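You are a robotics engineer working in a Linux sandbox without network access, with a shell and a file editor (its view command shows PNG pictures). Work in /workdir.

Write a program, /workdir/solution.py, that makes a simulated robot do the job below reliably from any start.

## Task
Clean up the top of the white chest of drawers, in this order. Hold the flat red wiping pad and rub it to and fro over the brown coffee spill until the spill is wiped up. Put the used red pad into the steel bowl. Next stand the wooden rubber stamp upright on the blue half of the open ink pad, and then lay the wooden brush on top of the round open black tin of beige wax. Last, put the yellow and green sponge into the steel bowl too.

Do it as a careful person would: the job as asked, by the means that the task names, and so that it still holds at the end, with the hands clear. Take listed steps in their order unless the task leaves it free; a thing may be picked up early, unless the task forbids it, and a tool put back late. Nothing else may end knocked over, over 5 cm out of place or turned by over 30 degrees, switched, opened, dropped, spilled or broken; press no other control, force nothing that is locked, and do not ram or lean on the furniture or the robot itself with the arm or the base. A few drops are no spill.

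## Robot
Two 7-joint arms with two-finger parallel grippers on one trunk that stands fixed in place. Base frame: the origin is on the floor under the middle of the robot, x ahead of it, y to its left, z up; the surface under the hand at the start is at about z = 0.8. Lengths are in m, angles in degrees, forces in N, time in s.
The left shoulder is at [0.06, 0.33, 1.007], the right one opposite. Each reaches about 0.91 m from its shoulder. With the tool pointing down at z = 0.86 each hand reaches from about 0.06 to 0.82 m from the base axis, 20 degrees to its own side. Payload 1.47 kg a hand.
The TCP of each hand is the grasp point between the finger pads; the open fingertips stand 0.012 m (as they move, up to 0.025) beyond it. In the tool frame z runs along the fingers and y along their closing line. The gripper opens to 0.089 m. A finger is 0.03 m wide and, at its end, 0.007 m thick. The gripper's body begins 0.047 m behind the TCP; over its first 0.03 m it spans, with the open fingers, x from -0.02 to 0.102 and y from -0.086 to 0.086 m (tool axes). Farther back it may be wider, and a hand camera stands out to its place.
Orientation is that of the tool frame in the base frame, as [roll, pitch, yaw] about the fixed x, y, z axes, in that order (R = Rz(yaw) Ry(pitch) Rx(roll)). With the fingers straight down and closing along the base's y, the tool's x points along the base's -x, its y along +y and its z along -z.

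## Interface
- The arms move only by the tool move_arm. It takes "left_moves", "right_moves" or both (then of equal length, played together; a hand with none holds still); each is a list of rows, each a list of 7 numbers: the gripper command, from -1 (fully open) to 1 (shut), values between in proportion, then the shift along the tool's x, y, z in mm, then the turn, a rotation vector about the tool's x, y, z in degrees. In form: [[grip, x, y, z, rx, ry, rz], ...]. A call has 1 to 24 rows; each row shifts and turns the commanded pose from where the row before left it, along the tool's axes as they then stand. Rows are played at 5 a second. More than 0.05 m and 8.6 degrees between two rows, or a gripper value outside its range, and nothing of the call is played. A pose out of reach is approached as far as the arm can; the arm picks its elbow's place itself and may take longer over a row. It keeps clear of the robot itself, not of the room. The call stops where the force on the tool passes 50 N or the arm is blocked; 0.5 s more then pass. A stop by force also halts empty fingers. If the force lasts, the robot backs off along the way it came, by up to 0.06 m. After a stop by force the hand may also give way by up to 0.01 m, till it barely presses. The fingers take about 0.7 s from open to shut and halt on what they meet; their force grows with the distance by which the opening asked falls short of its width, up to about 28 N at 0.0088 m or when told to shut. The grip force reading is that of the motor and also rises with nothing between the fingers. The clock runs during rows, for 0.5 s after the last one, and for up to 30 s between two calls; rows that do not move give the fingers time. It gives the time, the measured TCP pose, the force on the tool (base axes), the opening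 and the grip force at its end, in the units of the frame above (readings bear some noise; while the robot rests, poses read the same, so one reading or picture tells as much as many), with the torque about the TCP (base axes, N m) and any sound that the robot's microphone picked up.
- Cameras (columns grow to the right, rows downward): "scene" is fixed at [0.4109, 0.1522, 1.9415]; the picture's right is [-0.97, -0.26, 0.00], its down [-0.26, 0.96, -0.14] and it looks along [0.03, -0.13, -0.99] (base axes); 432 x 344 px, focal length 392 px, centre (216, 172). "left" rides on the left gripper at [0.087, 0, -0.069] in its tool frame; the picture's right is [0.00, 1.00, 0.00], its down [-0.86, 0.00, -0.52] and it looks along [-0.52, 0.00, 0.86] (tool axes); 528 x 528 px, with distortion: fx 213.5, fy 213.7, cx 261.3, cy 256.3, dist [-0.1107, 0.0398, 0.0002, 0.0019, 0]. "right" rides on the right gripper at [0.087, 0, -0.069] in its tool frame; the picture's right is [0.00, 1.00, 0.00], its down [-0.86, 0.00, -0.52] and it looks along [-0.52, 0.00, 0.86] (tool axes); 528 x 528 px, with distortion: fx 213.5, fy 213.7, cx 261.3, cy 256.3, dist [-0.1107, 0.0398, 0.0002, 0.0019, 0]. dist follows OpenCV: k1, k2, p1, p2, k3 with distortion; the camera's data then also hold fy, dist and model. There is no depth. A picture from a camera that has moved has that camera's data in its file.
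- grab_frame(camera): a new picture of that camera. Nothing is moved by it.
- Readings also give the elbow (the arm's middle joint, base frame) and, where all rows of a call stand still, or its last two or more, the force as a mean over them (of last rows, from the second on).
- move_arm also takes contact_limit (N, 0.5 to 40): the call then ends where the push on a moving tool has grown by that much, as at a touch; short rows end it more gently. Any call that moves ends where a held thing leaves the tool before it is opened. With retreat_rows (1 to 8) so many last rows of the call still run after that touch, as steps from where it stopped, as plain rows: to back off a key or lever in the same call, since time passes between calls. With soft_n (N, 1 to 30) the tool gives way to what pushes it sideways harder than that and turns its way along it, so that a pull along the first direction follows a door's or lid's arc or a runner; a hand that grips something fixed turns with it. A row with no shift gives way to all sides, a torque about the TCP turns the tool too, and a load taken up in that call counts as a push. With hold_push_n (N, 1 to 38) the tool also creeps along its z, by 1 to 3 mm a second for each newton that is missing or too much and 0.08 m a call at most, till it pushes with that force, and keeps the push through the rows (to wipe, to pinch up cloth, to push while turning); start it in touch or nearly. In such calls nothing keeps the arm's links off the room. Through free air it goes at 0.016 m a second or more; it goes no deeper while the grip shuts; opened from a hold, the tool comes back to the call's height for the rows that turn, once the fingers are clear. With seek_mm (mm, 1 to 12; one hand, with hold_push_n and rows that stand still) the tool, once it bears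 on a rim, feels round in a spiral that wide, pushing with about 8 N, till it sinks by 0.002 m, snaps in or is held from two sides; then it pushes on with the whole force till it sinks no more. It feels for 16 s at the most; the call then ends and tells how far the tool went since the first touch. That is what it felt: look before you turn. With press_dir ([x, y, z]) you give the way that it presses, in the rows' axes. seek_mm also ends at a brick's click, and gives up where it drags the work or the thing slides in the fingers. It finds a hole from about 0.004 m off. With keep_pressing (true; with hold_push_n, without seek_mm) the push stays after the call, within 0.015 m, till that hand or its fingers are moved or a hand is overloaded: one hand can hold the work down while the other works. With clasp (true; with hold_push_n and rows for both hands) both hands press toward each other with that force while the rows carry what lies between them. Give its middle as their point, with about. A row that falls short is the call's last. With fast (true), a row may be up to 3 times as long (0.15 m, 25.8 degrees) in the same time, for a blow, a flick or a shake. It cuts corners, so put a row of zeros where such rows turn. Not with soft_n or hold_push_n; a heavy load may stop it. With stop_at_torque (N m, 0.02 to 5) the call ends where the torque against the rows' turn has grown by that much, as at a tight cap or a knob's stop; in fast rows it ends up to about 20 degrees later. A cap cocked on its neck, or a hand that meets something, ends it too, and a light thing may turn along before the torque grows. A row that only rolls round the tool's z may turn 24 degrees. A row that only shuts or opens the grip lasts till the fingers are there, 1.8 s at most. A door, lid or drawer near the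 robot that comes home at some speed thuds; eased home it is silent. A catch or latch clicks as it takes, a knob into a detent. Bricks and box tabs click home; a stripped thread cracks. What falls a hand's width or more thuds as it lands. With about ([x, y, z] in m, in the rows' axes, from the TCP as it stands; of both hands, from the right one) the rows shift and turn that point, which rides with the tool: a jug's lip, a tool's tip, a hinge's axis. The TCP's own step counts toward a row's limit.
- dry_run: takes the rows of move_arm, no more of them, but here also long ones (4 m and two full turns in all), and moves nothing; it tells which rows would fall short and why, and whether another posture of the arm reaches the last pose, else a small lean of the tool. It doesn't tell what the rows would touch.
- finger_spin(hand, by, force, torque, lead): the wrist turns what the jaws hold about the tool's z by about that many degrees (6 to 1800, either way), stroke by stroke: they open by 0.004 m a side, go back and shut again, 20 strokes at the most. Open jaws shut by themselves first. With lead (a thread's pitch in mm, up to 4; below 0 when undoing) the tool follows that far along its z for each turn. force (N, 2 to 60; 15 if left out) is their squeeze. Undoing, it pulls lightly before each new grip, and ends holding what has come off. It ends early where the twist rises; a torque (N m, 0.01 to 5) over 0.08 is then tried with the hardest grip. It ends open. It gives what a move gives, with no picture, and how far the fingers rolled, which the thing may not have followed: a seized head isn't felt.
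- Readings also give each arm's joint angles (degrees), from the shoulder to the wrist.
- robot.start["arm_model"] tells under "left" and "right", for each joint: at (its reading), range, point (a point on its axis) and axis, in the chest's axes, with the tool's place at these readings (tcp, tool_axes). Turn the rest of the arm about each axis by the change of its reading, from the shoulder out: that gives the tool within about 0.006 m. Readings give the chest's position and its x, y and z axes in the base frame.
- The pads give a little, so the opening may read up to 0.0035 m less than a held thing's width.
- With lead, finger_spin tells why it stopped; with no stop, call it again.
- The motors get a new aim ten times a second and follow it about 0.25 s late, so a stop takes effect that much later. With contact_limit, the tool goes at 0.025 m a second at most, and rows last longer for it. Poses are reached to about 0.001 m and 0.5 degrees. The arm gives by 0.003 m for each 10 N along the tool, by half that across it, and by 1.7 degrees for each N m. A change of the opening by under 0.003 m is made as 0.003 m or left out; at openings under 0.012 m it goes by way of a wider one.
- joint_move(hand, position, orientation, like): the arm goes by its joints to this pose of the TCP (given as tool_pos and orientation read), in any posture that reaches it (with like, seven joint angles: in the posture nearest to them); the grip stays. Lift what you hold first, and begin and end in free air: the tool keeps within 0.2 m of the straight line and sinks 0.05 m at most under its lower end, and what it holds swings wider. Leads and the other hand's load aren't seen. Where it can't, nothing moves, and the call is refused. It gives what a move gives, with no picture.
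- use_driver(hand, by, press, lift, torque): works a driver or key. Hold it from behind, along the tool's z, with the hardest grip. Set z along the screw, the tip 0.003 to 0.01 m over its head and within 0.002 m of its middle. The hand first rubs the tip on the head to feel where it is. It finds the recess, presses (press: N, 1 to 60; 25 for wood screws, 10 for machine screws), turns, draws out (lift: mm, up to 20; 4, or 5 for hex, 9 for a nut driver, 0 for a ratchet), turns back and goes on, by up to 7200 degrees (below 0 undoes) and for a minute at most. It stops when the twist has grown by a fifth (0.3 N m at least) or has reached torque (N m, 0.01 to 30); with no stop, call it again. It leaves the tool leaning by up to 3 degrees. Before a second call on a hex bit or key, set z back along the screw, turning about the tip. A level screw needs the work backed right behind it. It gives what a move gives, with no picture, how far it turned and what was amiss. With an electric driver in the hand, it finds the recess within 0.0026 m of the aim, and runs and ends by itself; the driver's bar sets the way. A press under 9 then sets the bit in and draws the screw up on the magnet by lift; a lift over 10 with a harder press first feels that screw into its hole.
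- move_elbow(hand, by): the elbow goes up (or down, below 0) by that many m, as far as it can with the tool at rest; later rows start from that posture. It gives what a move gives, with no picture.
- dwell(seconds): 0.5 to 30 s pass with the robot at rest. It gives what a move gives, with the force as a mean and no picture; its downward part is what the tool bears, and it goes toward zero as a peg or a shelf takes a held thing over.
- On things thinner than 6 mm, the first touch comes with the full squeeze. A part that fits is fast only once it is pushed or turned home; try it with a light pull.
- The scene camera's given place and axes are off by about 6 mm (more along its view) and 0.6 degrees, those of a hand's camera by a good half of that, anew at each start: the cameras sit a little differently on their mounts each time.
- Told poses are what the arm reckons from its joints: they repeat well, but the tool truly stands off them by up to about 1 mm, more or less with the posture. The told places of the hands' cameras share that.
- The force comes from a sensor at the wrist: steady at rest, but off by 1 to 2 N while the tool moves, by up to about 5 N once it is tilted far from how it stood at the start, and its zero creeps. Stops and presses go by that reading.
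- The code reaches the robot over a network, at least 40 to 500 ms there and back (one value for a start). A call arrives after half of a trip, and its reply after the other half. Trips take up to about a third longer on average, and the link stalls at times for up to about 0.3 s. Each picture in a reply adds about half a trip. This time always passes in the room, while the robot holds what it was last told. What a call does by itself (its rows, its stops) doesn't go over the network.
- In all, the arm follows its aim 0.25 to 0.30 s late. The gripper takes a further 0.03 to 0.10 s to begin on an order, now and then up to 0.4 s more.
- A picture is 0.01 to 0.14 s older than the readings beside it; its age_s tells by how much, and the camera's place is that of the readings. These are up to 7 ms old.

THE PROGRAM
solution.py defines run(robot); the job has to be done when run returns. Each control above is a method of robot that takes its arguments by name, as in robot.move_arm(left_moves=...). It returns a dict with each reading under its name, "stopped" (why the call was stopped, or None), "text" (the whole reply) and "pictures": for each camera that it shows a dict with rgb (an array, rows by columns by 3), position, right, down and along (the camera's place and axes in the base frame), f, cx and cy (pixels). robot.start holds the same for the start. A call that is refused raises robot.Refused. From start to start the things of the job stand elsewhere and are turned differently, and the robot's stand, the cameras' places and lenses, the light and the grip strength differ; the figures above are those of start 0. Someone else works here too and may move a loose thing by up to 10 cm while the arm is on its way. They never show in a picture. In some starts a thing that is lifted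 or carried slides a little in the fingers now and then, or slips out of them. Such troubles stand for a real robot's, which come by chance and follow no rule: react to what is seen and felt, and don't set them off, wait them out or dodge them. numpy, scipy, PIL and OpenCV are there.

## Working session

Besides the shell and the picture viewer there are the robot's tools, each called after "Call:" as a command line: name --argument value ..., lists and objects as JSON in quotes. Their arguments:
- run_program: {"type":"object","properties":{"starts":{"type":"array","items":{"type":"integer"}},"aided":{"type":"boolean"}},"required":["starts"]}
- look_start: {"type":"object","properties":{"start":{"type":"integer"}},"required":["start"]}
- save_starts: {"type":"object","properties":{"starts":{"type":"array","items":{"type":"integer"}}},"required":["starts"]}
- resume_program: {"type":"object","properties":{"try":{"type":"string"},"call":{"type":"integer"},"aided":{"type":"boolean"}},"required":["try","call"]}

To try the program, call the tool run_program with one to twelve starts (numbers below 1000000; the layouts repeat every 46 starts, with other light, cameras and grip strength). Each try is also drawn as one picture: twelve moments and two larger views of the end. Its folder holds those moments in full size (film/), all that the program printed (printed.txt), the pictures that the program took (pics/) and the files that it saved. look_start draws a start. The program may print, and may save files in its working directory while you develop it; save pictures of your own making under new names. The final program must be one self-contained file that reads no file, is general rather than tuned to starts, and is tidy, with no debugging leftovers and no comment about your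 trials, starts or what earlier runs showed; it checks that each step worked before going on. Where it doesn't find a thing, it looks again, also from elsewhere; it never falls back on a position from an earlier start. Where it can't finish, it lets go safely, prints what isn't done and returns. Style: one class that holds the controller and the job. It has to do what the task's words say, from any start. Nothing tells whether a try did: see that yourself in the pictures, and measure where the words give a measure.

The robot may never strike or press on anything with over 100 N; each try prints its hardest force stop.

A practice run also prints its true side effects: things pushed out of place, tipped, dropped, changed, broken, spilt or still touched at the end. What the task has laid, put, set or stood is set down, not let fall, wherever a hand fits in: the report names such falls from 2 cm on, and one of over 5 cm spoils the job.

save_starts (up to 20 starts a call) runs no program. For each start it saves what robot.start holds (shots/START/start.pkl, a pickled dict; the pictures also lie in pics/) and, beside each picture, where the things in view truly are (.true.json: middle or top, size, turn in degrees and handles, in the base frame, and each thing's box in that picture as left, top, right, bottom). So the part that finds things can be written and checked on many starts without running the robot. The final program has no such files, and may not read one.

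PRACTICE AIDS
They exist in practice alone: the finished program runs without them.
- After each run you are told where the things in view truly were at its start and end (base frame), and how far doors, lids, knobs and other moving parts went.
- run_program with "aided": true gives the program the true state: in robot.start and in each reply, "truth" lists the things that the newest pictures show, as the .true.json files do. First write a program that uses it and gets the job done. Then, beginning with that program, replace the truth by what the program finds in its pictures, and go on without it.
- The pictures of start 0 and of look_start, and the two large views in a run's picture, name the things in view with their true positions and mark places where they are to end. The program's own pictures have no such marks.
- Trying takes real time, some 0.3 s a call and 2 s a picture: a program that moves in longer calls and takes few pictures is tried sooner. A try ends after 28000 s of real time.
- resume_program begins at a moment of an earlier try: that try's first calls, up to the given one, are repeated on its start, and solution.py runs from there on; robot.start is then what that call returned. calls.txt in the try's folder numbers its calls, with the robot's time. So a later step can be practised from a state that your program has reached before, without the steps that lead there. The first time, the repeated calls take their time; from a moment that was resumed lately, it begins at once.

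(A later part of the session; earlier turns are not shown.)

```bash
cd /workdir; cat src/c_see.py src/d_move.py; cat dev/trace.py
```

```text
# ---------------------------------------------------------------- the job

LOOSE = ("bowl", "pad", "stamp", "brush", "sponge", "ink pad", "tin")
OTHERS = ("bottle", "timer", "card")
TARGETS = {"pad": "bowl", "stamp": "ink pad", "brush": "tin", "sponge": "bowl"}  # in the job's order
PARK = np.array([0.40, 0.33, 1.16, 0, 32, -12])  # of the left hand; its camera overlooks the top
LOOKOUTS = np.array([[0.33, 0.20, 1.14, 0, 25, -5], [0.50, 0.22, 1.08, 0, 35, -5]])
TRIES = 8


class Cleaner:
    """The controller and the job. A step that goes wrong raises RuntimeError and is tried again."""

    def __init__(self, robot):
        self.robot = robot
        self.now = robot.start
        self.arms = {hand: arm_model(robot.start, hand) for hand in SIDES}
        self.gaps = {hand: OPEN for hand in SIDES}  # as asked for
        self.held = {hand: None for hand in SIDES}
        self.things = {}
        self.views, self.shown = [], set()  # the last survey, and the things that showed in it
        self.left_in_bowl, self.in_bowl = set(), set()  # by what the hands did, and as seen
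        self.spill = self.dirty = None  # cells that the coffee covered, and that are yet to be wiped
        self.displaced = np.zeros(3)  # how far the ink pad was moved off the spill
        self.tries = Counter()
        self.aim, self.failed = None, []  # the grasp under way, and those that went wrong
        self.top = (np.abs(GRID[..., 0] - 0.55) < 0.2) & (np.abs(GRID[..., 1]) < 0.35)
        self.front = self.right = None

    # ------------------------------------------------------------ readings

    def joints(self, hand):
        return np.radians(self.now[f"{hand}_joint angles"])

    def gap(self, hand):
        return self.now[f"{hand}_finger_gap"]

    def pose(self, hand):
        axes = Rotation.from_euler("xyz", self.now[f"{hand}_orientation"], degrees=True).as_matrix()
        return np.r_[self.now[f"{hand}_tool_pos"], angles_of(axes)]

    def tool_balls(self, hand):
        balls = hand_balls(self.gap(hand))
        return np.r_[balls, self.held[hand].balls] if self.held[hand] else balls

    def load_of(self, name):
        return next((load for load in self.held.values() if load and load.name == name), None)

    def holds(self, hand, name):
        low, high = GRIPS[name].held
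        return low < self.gap(hand) < high and self.now[f"{hand}_grasp_force"] > 1.5

    # ------------------------------------------------------------ seeing

    def view_of(self, picture):
        balls = [arm_balls(self.arms[hand], self.joints(hand)[None], self.tool_balls(hand)) for hand in SIDES]
        return make_view(picture, np.concatenate([centres[0] for centres, _ in balls]),
                         np.concatenate([radii for _, radii in balls]), self.top)

    def picture(self, camera):
        return self.robot.grab_frame(camera=camera)["pictures"][camera]

    def look(self, *cameras):
        return [self.view_of(self.picture(camera)) for camera in cameras]

    def inset(self, points):
        """How far points lie inside the edges of the top."""
        x, y = points[..., 0] - self.front, points[..., 1] - self.right
        return np.minimum(np.minimum(x, DEPTH - x), np.minimum(y, WIDTH - y))

    def covered(self, view, names):
        """The cells that these things hide in a view."""
        return outline(view, [part for name in names if name in self.things for part in placed(self.things[name])]) > 0

    def floor_under(self, name, spot):
        """The height of what a thing at this spot rests on."""
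        floor = 0.0
        if name in ("stamp", "brush", "sponge"):
            for support in {"ink pad", "tin"} & self.things.keys():
                box = prism(placed(self.things[support])[0])
                if beside(box, spot) < 0:
                    floor = box.top - TOP
        return floor

    def matches(self, name, rest, views):
        """The poses in which a thing that rests this way might fit the views."""
        zone = self.inset(GRID) > (0.01 if name == "jug" else -0.15)
        height = (np.concatenate(rest.parts) @ rest.tip.T)[:, 2].mean() + rest.lift
        evidence, middles = [], []
        for view in views:
            telling = zone & view.seen & ~grown(self.covered(view, ["bowl"]), 0.006)
            if name in LOOSE:
                telling &= ~grown(self.covered(view, LOOK_ALIKES.get(rest.colour, [])), 0.012)
            elif name == "jug":
                telling &= ~grown(self.covered(view, self.things.keys() - {name}), 0.01)
            hidden = self.covered(view, {"stamp", "brush", "sponge", "bottle", "timer", "jug"} - {name})
            mask = telling & (glassy(view, self.top) if name == "jug" else coloured(view, rest.colour))
            if name == "bottle":  # its label is taken in
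                mask = grown(grown(mask, 0.016), -0.016) & telling
            weight = np.where(self.top & ~self.covered(view, {"tin"} - {name}), 1, 0.3).astype(np.float32)
            evidence.append(mask * weight - (telling & ~mask & ~hidden))
            for blob in blobs(grown(grown(grown(mask, 0.002), -0.006), 0.004), 0.0004)[:4]:
                middle = GRID[blob].mean(0)
                middles.append(middle + (view.eye[:2] - middle) * height / (view.eye[2] - TOP))
        if name in self.things:
            middles.insert(0, np.concatenate(placed(self.things[name], rest.parts)).mean(0)[:2])
        fits = [fit(name, rest, views, evidence, middle, 0.0 if rest.astride else self.floor_under(name, middle))
                for i, middle in enumerate(middles)
                if self.inset(middle) > -0.01 and all(norm(middle - other) > 0.02 for other in middles[:i])]
        return [thing for thing in fits if thing.shown > 0.3 and self.inset(thing.at) > 0.012]

    def find(self, name, views):
        """The best match for a thing in these views, or None; it has to be better far from where it was."""
        old, found = self.things.get(name), []
        if name == "bowl":
            far = norm(GRID - old.at[:2]).clip(0, 0.4) if old else 0
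            return find_bowl(views, (self.inset(GRID) < 0.04) + 0.3 * far)

        def belief(new):
            return new.quality + (0.12 - min(norm(new.at - old.at), 0.4) if old else 0)

        for rest in RESTS[name]:
            if all(thing.quality < 0.85 - rest.doubt for thing in found):
                found += [thing for thing in self.matches(name, rest, views) if belief(thing) + rest.doubt > rest.least]
        thing = max(found, key=belief, default=None)
        if thing and name == "ink pad":
            sides = [posed(name, thing.rest, *thing.at[:2], thing.yaw + turn, 0.0) for turn in (0, 180)]
            best = min(sides, key=lambda side: lid_brightness(side, views))
            thing.yaw, thing.axes = best.yaw, best.axes
        return thing

    def update(self, views, names=LOOSE):
        """Take over the places of those things that the views show, and return their names.

        A poorer view than the last counts only if the thing has tipped or clearly moved.
        """
        shown = set()
        for name in names:
            if name in self.in_bowl or self.load_of(name):
                continue
            old, new = self.things.get(name), self.find(name, views)
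            if new:
                shown.add(name)
                if (not old or new.sure > 0.7 * old.sure or norm(new.at - old.at) > 0.012 + 0.03 / new.sure
                        or new.axes[:, 2] @ old.axes[:, 2] < 0.5 and new.sure > 1.2):
                    self.things[name] = new
        return shown

    def watch_stamp(self, hand):
        """See whether the held stamp has swung round its knob, and if so take its new pose over."""
        load, pose, balls = self.held[hand], self.pose(hand), hand_balls(self.gap(hand))
        view = make_view(self.picture(hand), carried(pose, balls[:, :3]), balls[:, 3], self.top)
        evidence = 2.0 * coloured(view, "wood") - view.seen
        knob, swings = load.at + KNOB * load.axes[:, 2], np.arange(-60, 61, 4)
        axes = attitudes(0, swings) @ load.axes
        at = knob - KNOB * axes[..., 2]
        scores = np.array([[evidence[outline(view, [carried(pose, part @ turned.T + place + [slack, 0, 0])
                                                    for part in WOOD]) > 0].sum()
                            for slack in (-0.004, 0, 0.004)] for place, turned in zip(at, axes)]).max(1)
        best = np.argmax(scores)
        if abs(swings[best]) > 10 and scores[best] > 1.1 * max(scores[swings == 0][0], 100):
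            self.held[hand] = held_as(load, at[best], axes[best])

    def shows_in_bowl(self, name, view):
        """Whether the colour of the pad or the sponge fills a good part of the bowl's mouth."""
        mouth = outline(view, [lathe((0.095, RIM_HEIGHT)) + self.things["bowl"].at]) > 0
        inside = coloured(view, f"{name} in bowl") & mouth & ~grown(self.covered(view, ["bottle"]), 0.012)
        return inside.sum() > 0.05 * mouth.sum()

    def stain(self, views, colour, margin):
        """The cells that have a colour in most views that see them clear of things, and those that any does."""
        wet, known = np.zeros((2,) + GRID.shape[:2], np.int8)
        for view in views:
            bare = view.seen & self.top & ~grown(self.covered(view, self.things), margin)
            wet += bare & coloured(view, colour)
            known += bare
        return 2 * wet > known, known > 0

    def account(self, views):
        """Update what is known from these views, and note which things they account for."""
        self.shown |= self.update(views, ["bowl"])
        inside = {name for name in {"pad", "sponge"} - self.things.keys()
                  if "bowl" in self.shown and any(self.shows_in_bowl(name, view) for view in views)}
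        self.in_bowl |= inside & self.left_in_bowl
        self.shown |= self.update(views, LOOSE[1:])
        self.in_bowl |= inside - self.things.keys()
        self.shown |= self.in_bowl
        if "brush" in self.shown and "tin" in self.things:
            if norm((self.things["brush"].at - self.things["tin"].at)[:2]) < 0.06:
                self.shown.add("tin")

    def survey(self):
        """Look over the top with both hands parked."""
        for hand in SIDES:
            self.park(hand)
        self.views, self.shown = self.look(*SIDES), set()
        self.account(self.views)

    def seek(self, *names):
        """Look from elsewhere until these things have shown."""
        for lookout, hand in itertools.product(LOOKOUTS, SIDES):
            if set(names) - self.shown and self.take_route(hand, mirrored(lookout, hand)):
                self.views += self.look(hand)
                self.park(hand)
                self.account(self.views)
        if set(names) - self.shown:
            self.account(self.look("scene"))
        if set(names) - self.shown:
            raise RuntimeError("can't find the " + " or the ".join(sorted(set(names) - self.shown)))

    # ------------------------------------------------------------ room to move

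    def room(self, centres, radii, steep=1.0, skip=None):
        """The least distance of balls from the furniture and the things.

        Heights are known far better than places, so they may count steep times over.
        """
        x, y, z = np.moveaxis(centres, -1, 0)
        wall = self.front + DEPTH + WALL_GAP
        shelf = np.maximum(wall - SHELF_DEPTH - x, SHELF_HEIGHT - z)
        cabinet = np.maximum(self.right + WIDTH + 0.02 - y, self.front - 0.12 - x)
        room = np.minimum(wall - x, np.minimum(shelf, cabinet)) - radii
        room = np.minimum(room, steep * (z - radii - TOP))
        extent = np.array([[x.min(), y.min()], [x.max(), y.max()]])
        for name, thing in self.things.items():
            if name == skip or norm(thing.at[:2] - thing.at[:2].clip(*extent)) > 0.22:
                continue
            for box in map(prism, placed(thing)):
                aside = beside(box, centres)
                if name == "bowl":
                    aside = 0.9 * np.abs(aside + 0.006 + 0.45 * (box.top - z).clip(0)) - 0.006
                apart = np.maximum(np.maximum(aside, box.bottom - z) - radii, steep * (z - radii - box.top))
                room = np.minimum(room, apart)
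        return room.min(-1)

    def arm_room(self, hand, postures, balls, steep=1.0, skip=None):
        """The room of the whole arm in these postures, also from the other arm."""
        centres, radii = arm_balls(self.arms[hand], postures.reshape(-1, 7), balls)
        centres = centres.astype(np.float32)
        other = "left" if hand == "right" else "right"
        theirs, sizes = arm_balls(self.arms[other], self.joints(other)[None], HAND_BULK)
        squares = (centres ** 2).sum(-1)[..., None] + (theirs[0] ** 2).sum(-1) - 2 * centres @ theirs[0].T
        apart = ((np.sqrt(squares.clip(0)) - sizes).min(-1) - radii).min(-1)
        return np.minimum(apart, self.room(centres, radii, steep, skip)).reshape(postures.shape[:-1])

    def crowding(self, poses, balls, rises=(0, 0.025, 0.06, 0.1), skip=None):
        """A cost for the lack of room round a tool that comes down to these poses."""
        cost = np.zeros(len(poses))
        for rise in rises:
            clear = cost < np.inf
            if clear.any():
                centres = carried(lifted(poses[clear], rise), balls[:, :3]).astype(np.float32)
                cost[clear] = np.maximum(cost[clear], crowded(self.room(centres, balls[:, 3], 6, skip)))
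        return cost

    def strain(self, hand, poses):
        """A cost for poses at the end of the arm's reach or of its wrist's turn."""
        arm = self.arms[hand]
        reach = stretch(arm, poses)
        twist = np.abs(wrap(poses[..., 3] - bearing(poses[..., :3] - arm.shoulder)))
        cost = 12 * (reach - 0.59).clip(0) + 0.4 * (twist / 180) ** 2
        return np.where((reach > 0.638) | (twist > 160), np.inf, cost)

    def route(self, hand, joints, start, goal, balls, loaded):
        """The corners and the last posture of a clear way between two poses, or None."""
        routes = (self.bowed_route(hand, joints, start, goal, balls, loaded, bow) for bow in (0, 0.1, -0.1, 0.2, -0.2))
        return next(filter(None, routes), None)

    def bowed_route(self, hand, joints, start, goal, balls, loaded, bow):
        """The best of a sheaf of ways up, across and down that bend out sideways by the bow."""
        arm = self.arms[hand]
        turn = wrap(goal[3] - start[3])
        turns = [turn, turn - math.copysign(360, turn)] if abs(turn) > 45 else [turn]
        low, high = sorted([start[2], goal[2]])
        levels = np.r_[np.arange(low, high - 0.02, 0.06), high + np.array([0, 0.025, 0.05, 0.08, 0.12, 0.17, 0.24])]
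        level, pull, turn = combinations(levels, [0, 0.08, 0.2], turns)
        first, last = np.tile(start, (len(level), 1)), np.tile(goal, (len(level), 1))
        last[:, 3] = start[3] + turn
        corners = []
        for end in (first, last):
< truncated lines 282-296 >
....max(1))
        cost[~sound | (room.min(1) < least)] = np.inf
        best = np.argmin(cost)
        if np.isinf(cost[best]):
            return None
        return Record(corners=[up[best], middle[best], over[best], last[best]], joints=postures[best, -1])

    def glide(self, hand, joints, way, balls, skip=None):
        """The last posture along a short way close to things, or None if the arm can't go it."""
        poses = np.concatenate([between(a, b, 5) for a, b in zip(way, way[1:])])
        postures, sound = follow(self.arms[hand], joints, poses[None])
        if sound[0] and self.arm_room(hand, postures, balls, 6, skip).min() > 0.003:
            return postures[0, -1]
        return None

    # ------------------------------------------------------------ moving

    def play(self, hand, rows, **options):
        """Play rows of (shift, turn) with the hand's grip; return why they stopped, or None."""
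        stopped = None
        for first in range(0, len(rows), 24):
            moves = [[1 - 2 * self.gaps[hand] / OPEN, *map(float, row)] for row in rows[first:first + 24]]
            self.now = self.robot.move_arm(**{f"{hand}_moves": moves}, **options)
            stopped = self.now["stopped"]
            load = self.held[hand]
            if load and not self.holds(hand, load.name):
                self.held[hand], self.gaps[hand] = None, GRIPS[load.name].release
                raise RuntimeError(f"the {load.name} slipped out of the fingers")
            if stopped:
                break
        return stopped

    def rows(self, hand, way, step):
        """Rows that lead through these poses, with a pause where the way bends."""
        rows, here, course = [], self.pose(hand), np.zeros(3)
        for goal in way:
            goal = np.r_[goal[:3], here[3] + wrap(goal[3] - here[3]), goal[4:]]
            shift, turn = goal[:3] - here[:3], np.abs(goal[3:] - here[3:]).sum()
            if rows and norm(shift) < 0.001 and turn < 0.5:
                continue
            if norm(course) > 0.005 and shift @ course < 0.9 * norm(shift) * norm(course):
                rows.append(np.zeros(6))
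            poses = np.r_[[here], between(here, goal, math.ceil(max(norm(shift) / step, turn / 8, 1)))]
            axes = frames(poses[:, 3:])
            shifts = (np.diff(poses[:, :3], axis=0)[:, None] @ axes[:-1])[:, 0]
            turns = Rotation.from_matrix(axes[:-1].transpose(0, 2, 1) @ axes[1:]).as_rotvec(degrees=True)
            rows += list(np.c_[1000 * shifts, turns])
            here, course = goal, shift
        return rows

    def move(self, hand, *way, step=0.03):
        """Go through free air, and make sure that the hand gets there."""
        for poses, slack in ((way, 1), (way[-1:], 2)):
            if self.play(hand, self.rows(hand, poses, step)):
                raise RuntimeError(f"the {hand} hand was stopped: {self.now['stopped']}")
            error = self.pose(hand) - way[-1]
            if norm(error[:3]) < 0.004 * slack and np.abs(wrap(error[3:])).max() < 2.5 * slack:
                return
        raise RuntimeError(f"the {hand} hand fell short")

    def feel(self, hand, goal, force=2.5, near=0.01):
        """Creep toward a pose, and tell whether something was in the way.

        A touch that isn't near the goal may be the sensor's noise, and is felt for again.
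        """
        for _ in range(4):
            before = self.pose(hand)
            if not self.play(hand, self.rows(hand, [goal], 0.005), contact_limit=force):
                return False
            if norm((self.pose(hand) - goal)[:3]) < near or norm((self.pose(hand) - before)[:3]) < 0.003:
                break
        return True

    def set_gap(self, hand, gap):
        self.gaps[hand] = gap
        self.play(hand, [np.zeros(6)])

    def swing(self, hand, pose):
        """Go to a pose by the joints, into the arm's easiest posture."""
        orientation = Rotation.from_matrix(frames(pose[3:])).as_euler("xyz", degrees=True)
        self.now = self.robot.joint_move(hand=hand, position=pose[:3].tolist(), orientation=orientation.tolist(),
                                         like=np.degrees(easy_posture(self.arms[hand], pose)).tolist())

    def untwist(self, hand):
        """Bring the arm into its easiest posture where the hand is, if there is room for that."""
        joints, pose = self.joints(hand), self.pose(hand)
        easy = easy_posture(self.arms[hand], pose)
        if np.abs(easy - joints).max() > 0.3:
            if self.arm_room(hand, between(joints, easy, 12), self.tool_balls(hand)).min() > 0.04:
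                self.swing(hand, pose)

    def take_route(self, hand, goal):
        """Go to a pose if there is a clear way, and tell whether there was."""
        loaded = self.held[hand] is not None
        route = self.route(hand, self.joints(hand), self.pose(hand), goal, self.tool_balls(hand), loaded)
        if route:
            self.move(hand, *route.corners, step=0.028 if loaded else 0.045)
        return route is not None

    def travel(self, hand, goal):
        """Go to a pose, by way of a roomier one if need be."""
        if self.take_route(hand, goal):
            return
        pose, middle = self.pose(hand), [self.front + 0.17, 0.05 * SIDES[hand], TOP + 0.2]
        for hub in (self.stage(hand, pose), np.r_[middle, pose[3:]], np.r_[middle, 0, 20, 0]):
            if self.take_route(hand, hub):
                self.untwist(hand)
                if self.take_route(hand, goal):
                    return
        raise RuntimeError(f"no clear way for the {hand} hand")

    def stage(self, hand, pose):
        """A pose well over this one and within easy reach."""
        pose = lifted(pose, max(TOP + 0.2 - pose[2], 0))
        inward = (self.arms[hand].shoulder - pose[:3]) * [1, 1, 0]
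        return shifted(pose, inward * max(1 - 0.58 / norm(inward), 0) / 2)

    def approach(self, hand, hover, gap):
        """Bring the empty hand to a pose, in an easy posture and with the fingers set."""
        self.gaps[hand] = gap
        route = self.route(hand, self.joints(hand), self.pose(hand), hover, self.tool_balls(hand), False)
        if not route or np.abs(route.joints - easy_posture(self.arms[hand], hover)).max() > 0.5:
            if self.take_route(hand, self.stage(hand, hover)):
                self.untwist(hand)
        self.travel(hand, hover)

    def park(self, hand):
        """Take the hand to where it overlooks the top; by the joints if no other way leads there."""
        park = mirrored(PARK, hand)
        for _ in range(TRIES):
            if norm(self.pose(hand)[:3] - park[:3]) < 0.01:
                return
            try:
                self.travel(hand, park)
                self.untwist(hand)
            except RuntimeError:
                self.back_off(hand)
        self.swing(hand, park)

    def back_off(self, hand):
        """Go a short way to where the hand has more room, is higher and is easier to reach with."""
        shifts = 0.025 * np.stack(combinations([-1, 0, 1], [-1, 0, 1], [0, 1]), -1)
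        pose, balls = self.pose(hand), self.tool_balls(hand)
        ways = between(pose, shifted(pose, shifts), 3)
        ends = ways[:, -1]
        gain = (3 * self.room(carried(ways, balls[:, :3]), balls[:, 3]).clip(None, 0.03).mean(1)
                + 0.3 * ends[:, 2].clip(None, TOP + 0.25) - (stretch(self.arms[hand], ends) - 0.55).clip(0))
        self.play(hand, self.rows(hand, [ends[np.argmax(gain)]], 0.01))

    def inspect(self, name):
        """Look at a thing from close by."""
        x, y, _ = self.things[name].at
        hand = "left" if y > 0 else "right"
        if any(self.take_route(hand, np.array([x - back, y, TOP + 0.16, 0, 30, 0])) for back in (0.06, 0.12, 0.2)):
            self.update(self.look(*SIDES))
            self.park(hand)

    def sight(self, hand, near, name):
        """Look at a thing past what the hand holds, from the best pose round a given one."""
        side, rise = combinations([-90, 90, 180, -135, 135], [0.03, 0.07])
        poses = shifted(lifted(np.tile(near, (len(side), 1)), rise), 0.07 * heading(near[3] + side))
        balls, thing = self.tool_balls(hand), self.things[name]
        marks = lathe((RIM_RADIUS, RIM_HEIGHT)) if name == "bowl" else packed(thing.rest.parts[0], 0.005)[:, :3]
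        marks = marks @ thing.axes.T + thing.at
        centres, eyes = carried(poses, balls[:, :3]), carried(poses, CAMERA[None])[:, 0]
        shown = [unhidden(eye, marks, near_eye, balls[:, 3] + 0.003).mean() for eye, near_eye in zip(eyes, centres)]
        cost = (self.strain(hand, poses) + 2 * rise - 3 * np.array(shown) + 2 * norm(poses[:, :3] - self.pose(hand)[:3])
                + np.where(self.room(centres, balls[:, 3]) < 0.022, np.inf, 0))
        for i in np.argsort(cost)[:min(3, np.isfinite(cost).sum())]:
            route = self.route(hand, self.joints(hand), self.pose(hand), poses[i], balls, True)
            if route and self.route(hand, route.joints, poses[i], near, balls, True):
                self.move(hand, *route.corners, step=0.028)
                break
        if not any(name in self.update(self.look(*cameras)) for cameras in (SIDES, [hand], ["scene"])):
            raise RuntimeError(f"can't see the {name}")


import time, traceback, sys, pickle
np.set_printoptions(precision=3, suppress=True, linewidth=200)
_NAMES={'bowl':'steel bowl','pad':'scouring pad','ink pad':'ink pad','tin':'open tin of shoe wax','sponge':'sponge','stamp':'rubber stamp','brush':'pale wax brush','bottle':'proofer spray','jug':'measuring jug','timer':'dial','card':'job card'}
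class _Tap:
    def __init__(s, robot):
        s.r=robot; s.start=robot.start; s.Refused=robot.Refused; s.n=0; s.truth={}; s.f=open('log.txt','w'); s.note(robot.start); s.t=0; s.frames=[]
    def note(s, r):
        tr=r.get('truth') or []
        if isinstance(tr,dict): tr=tr.get('things',[])
        for t in tr: s.truth[t['name']]=t
        s.t=r.get('t',getattr(s,'t',0))
    def log(s,*a): print(f'[{s.n} {s.t:.0f}s]',*a,file=s.f,flush=True)
    def __getattr__(s,name):
        def call(**kw):
            r=getattr(s.r,name)(**kw); s.n+=1; s.note(r)
            if name=='move_arm':
                h='left' if 'left_moves' in kw else 'right'; opts={k:v for k,v in kw.items() if 'moves' not in k}
                if opts or r['stopped'] or len(kw[h+'_moves'])==1:
                    s.log('   .',h,len(kw[h+'_moves']),{k:v for k,v in opts.items() if k!='press_dir'},np.array(r[h+'_tool_pos']),'F',np.array(r[h+'_ft_force']).round(1),'gap',r[h+'_finger_gap'],r[h+'_grasp_force'],(r['stopped'] or '')[-45:])
            if name=='joint_move': s.log('   . joint_move',kw['hand'],r['stopped'] or '')
            return r
        return call
class _Traced(Cleaner):
    def __init__(s,robot):
        s.tap=_Tap(robot); super().__init__(s.tap); s.shots=[]
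    def view_of(s,p):
        s.shots.append((s.tap.n,{k:v for k,v in p.items() if k!='rgb'},{k:v for k,v in s.now.items() if k.startswith(('left','right'))},dict(s.held),dict(s.things),dict(s.tap.truth),(s.front,s.right)))
        return super().view_of(p)
    def update(s,views,names=LOOSE):
        t0=time.process_time(); was=dict(s.things); shown=super().update(views,names); out=[]
        for n in names:
            if n in shown:
                t=s.things[n]; tr=s.tap.truth.get(_NAMES[n]); txt=f'{n[:3]} '+('=' if was.get(n) is t else f'q{t.quality:.2f}')
                k=[r is t.rest for r in RESTS.get(n,[t.rest])].index(True)
                if k: txt+=f' rest{k}'
                if tr:
                    e=norm(t.at[:2]-tr['centre'][:2])*1000; txt+=f' e{e:.0f}'+('!' if e>9 else '')
                    if n in('brush','stamp','ink pad','pad') and 'yaw' in tr:
                        txt+=f" a{wrap(t.yaw-tr['yaw']+(90 if n=='brush' else 0),360 if n=='ink pad' else 180):.0f}"
                else: txt+=f' ({t.at[0]:.3f},{t.at[1]:.3f},{t.yaw:.0f})'
                out.append(txt)
            elif n not in s.in_bowl and not any(l and l.name==n for l in s.held.values()): out.append(n[:3]+' -')
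        (len(names)>1 or out[0][-1] in '-!') and s.tap.log('  see',len(views),' | '.join(out),f'cpu{time.process_time()-t0:.1f}')
        return shown
    def begin(s):
        super().begin(); s.tap.log('top',round(s.front,3),round(s.right,3),'spill',None if s.spill is None else (s.spill.sum()*4,GRID[s.spill].mean(0)))
    def pick(s,name,goal,plan):
        s.tap.log('PICK',name,plan.hand,plan.grasp,'->',plan.release); return super().pick(name,goal,plan)
    def lower(s,hand,release,b):
        s.tap.log('LOWER',s.held[hand].name,release); return super().lower(hand,release,b)
    def shove(s,name,shifts):
        s.tap.log('SHOVE',name); a=s.things[name].at; r=super().shove(name,shifts); s.tap.log('  shoved',r,s.things[name].at-a); return r
    def shed(s,h,f):
        s.tap.log('SHED'); super().shed(h,f)
    def stroke(s,h,d):
        r=super().stroke(h,d); s.tap.log('STROKE',r[0],r[1][:2],'covers',r[2].sum(),'of',d.sum()); return r
    def residue(s,h):
        r=super().residue(h); s.tap.log('  residue',r[0].sum(),'known',r[1][s.spill].mean().round(2)); return r
    def survey(s):
        s.tap.log('SURVEY'); super().survey(); s.tap.log('  done:',[n for n in TARGETS if s.done(n)],'pad z',s.tap.truth['scouring pad']['centre'][2] if 'scouring pad' in s.tap.truth else '')
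    def seek(s,*n):
        if set(n)-s.shown: s.tap.log('SEEK',set(n)-s.shown)
        super().seek(*n)
    def sight(s,h,near,n):
        s.tap.log('SIGHT',n); super().sight(h,near,n)
    def back_off(s,h):
        s.tap.log('BACKOFF',sys.exc_info()[1],s.pose(h)); super().back_off(h); s.tap.log('   now',s.pose(h),np.degrees(s.joints(h)))
    def grip(s,h,name,g):
        f=s.find
        def find(n,v):
            r=f(n,v); s.tap.log('  LASTLOOK',n,r and f'd{1000*norm(middle_of(r)-middle_of(s.things[n])):.0f} q{r.quality:.2f} shown{r.shown:.2f} up{r.axes[:,2]@s.things[n].axes[:,2]:.1f}'); return r
        s.find=find
        try: return super().grip(h,name,g)
        finally: del s.find
    def leave_sponge(s,h):
        f=s.picture
        def picture(c):
            p=f(c); s.tap.log('  GREEN',round(green_share(p),3),s.tap.truth.get('sponge',{}).get('centre')); return p
        s.picture=picture
        try: super().leave_sponge(h)
        finally: del s.picture
    def watch_stamp(s,h):
        l=s.held[h]; super().watch_stamp(h)
        if s.held[h] is not l: s.tap.log('  SWUNG',np.degrees(np.arccos(l.axes[:,2]@s.held[h].axes[:,2])).round(),'true tilt',s.tap.truth.get('rubber stamp',{}).get('tilt'))
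    def recover(s):
        s.tap.log('TROUBLE',sys.exc_info()[1],[f.name for f in traceback.extract_tb(sys.exc_info()[2])][1:])
        try: super().recover()
        except Exception as e: s.tap.log('RECOVER FAILED',e); raise
def run(robot):
    c=_Traced(robot)
    try: c.work()
    finally:
        c.tap.log('END'); pickle.dump(c.shots,open('shots.pkl','wb'))
```

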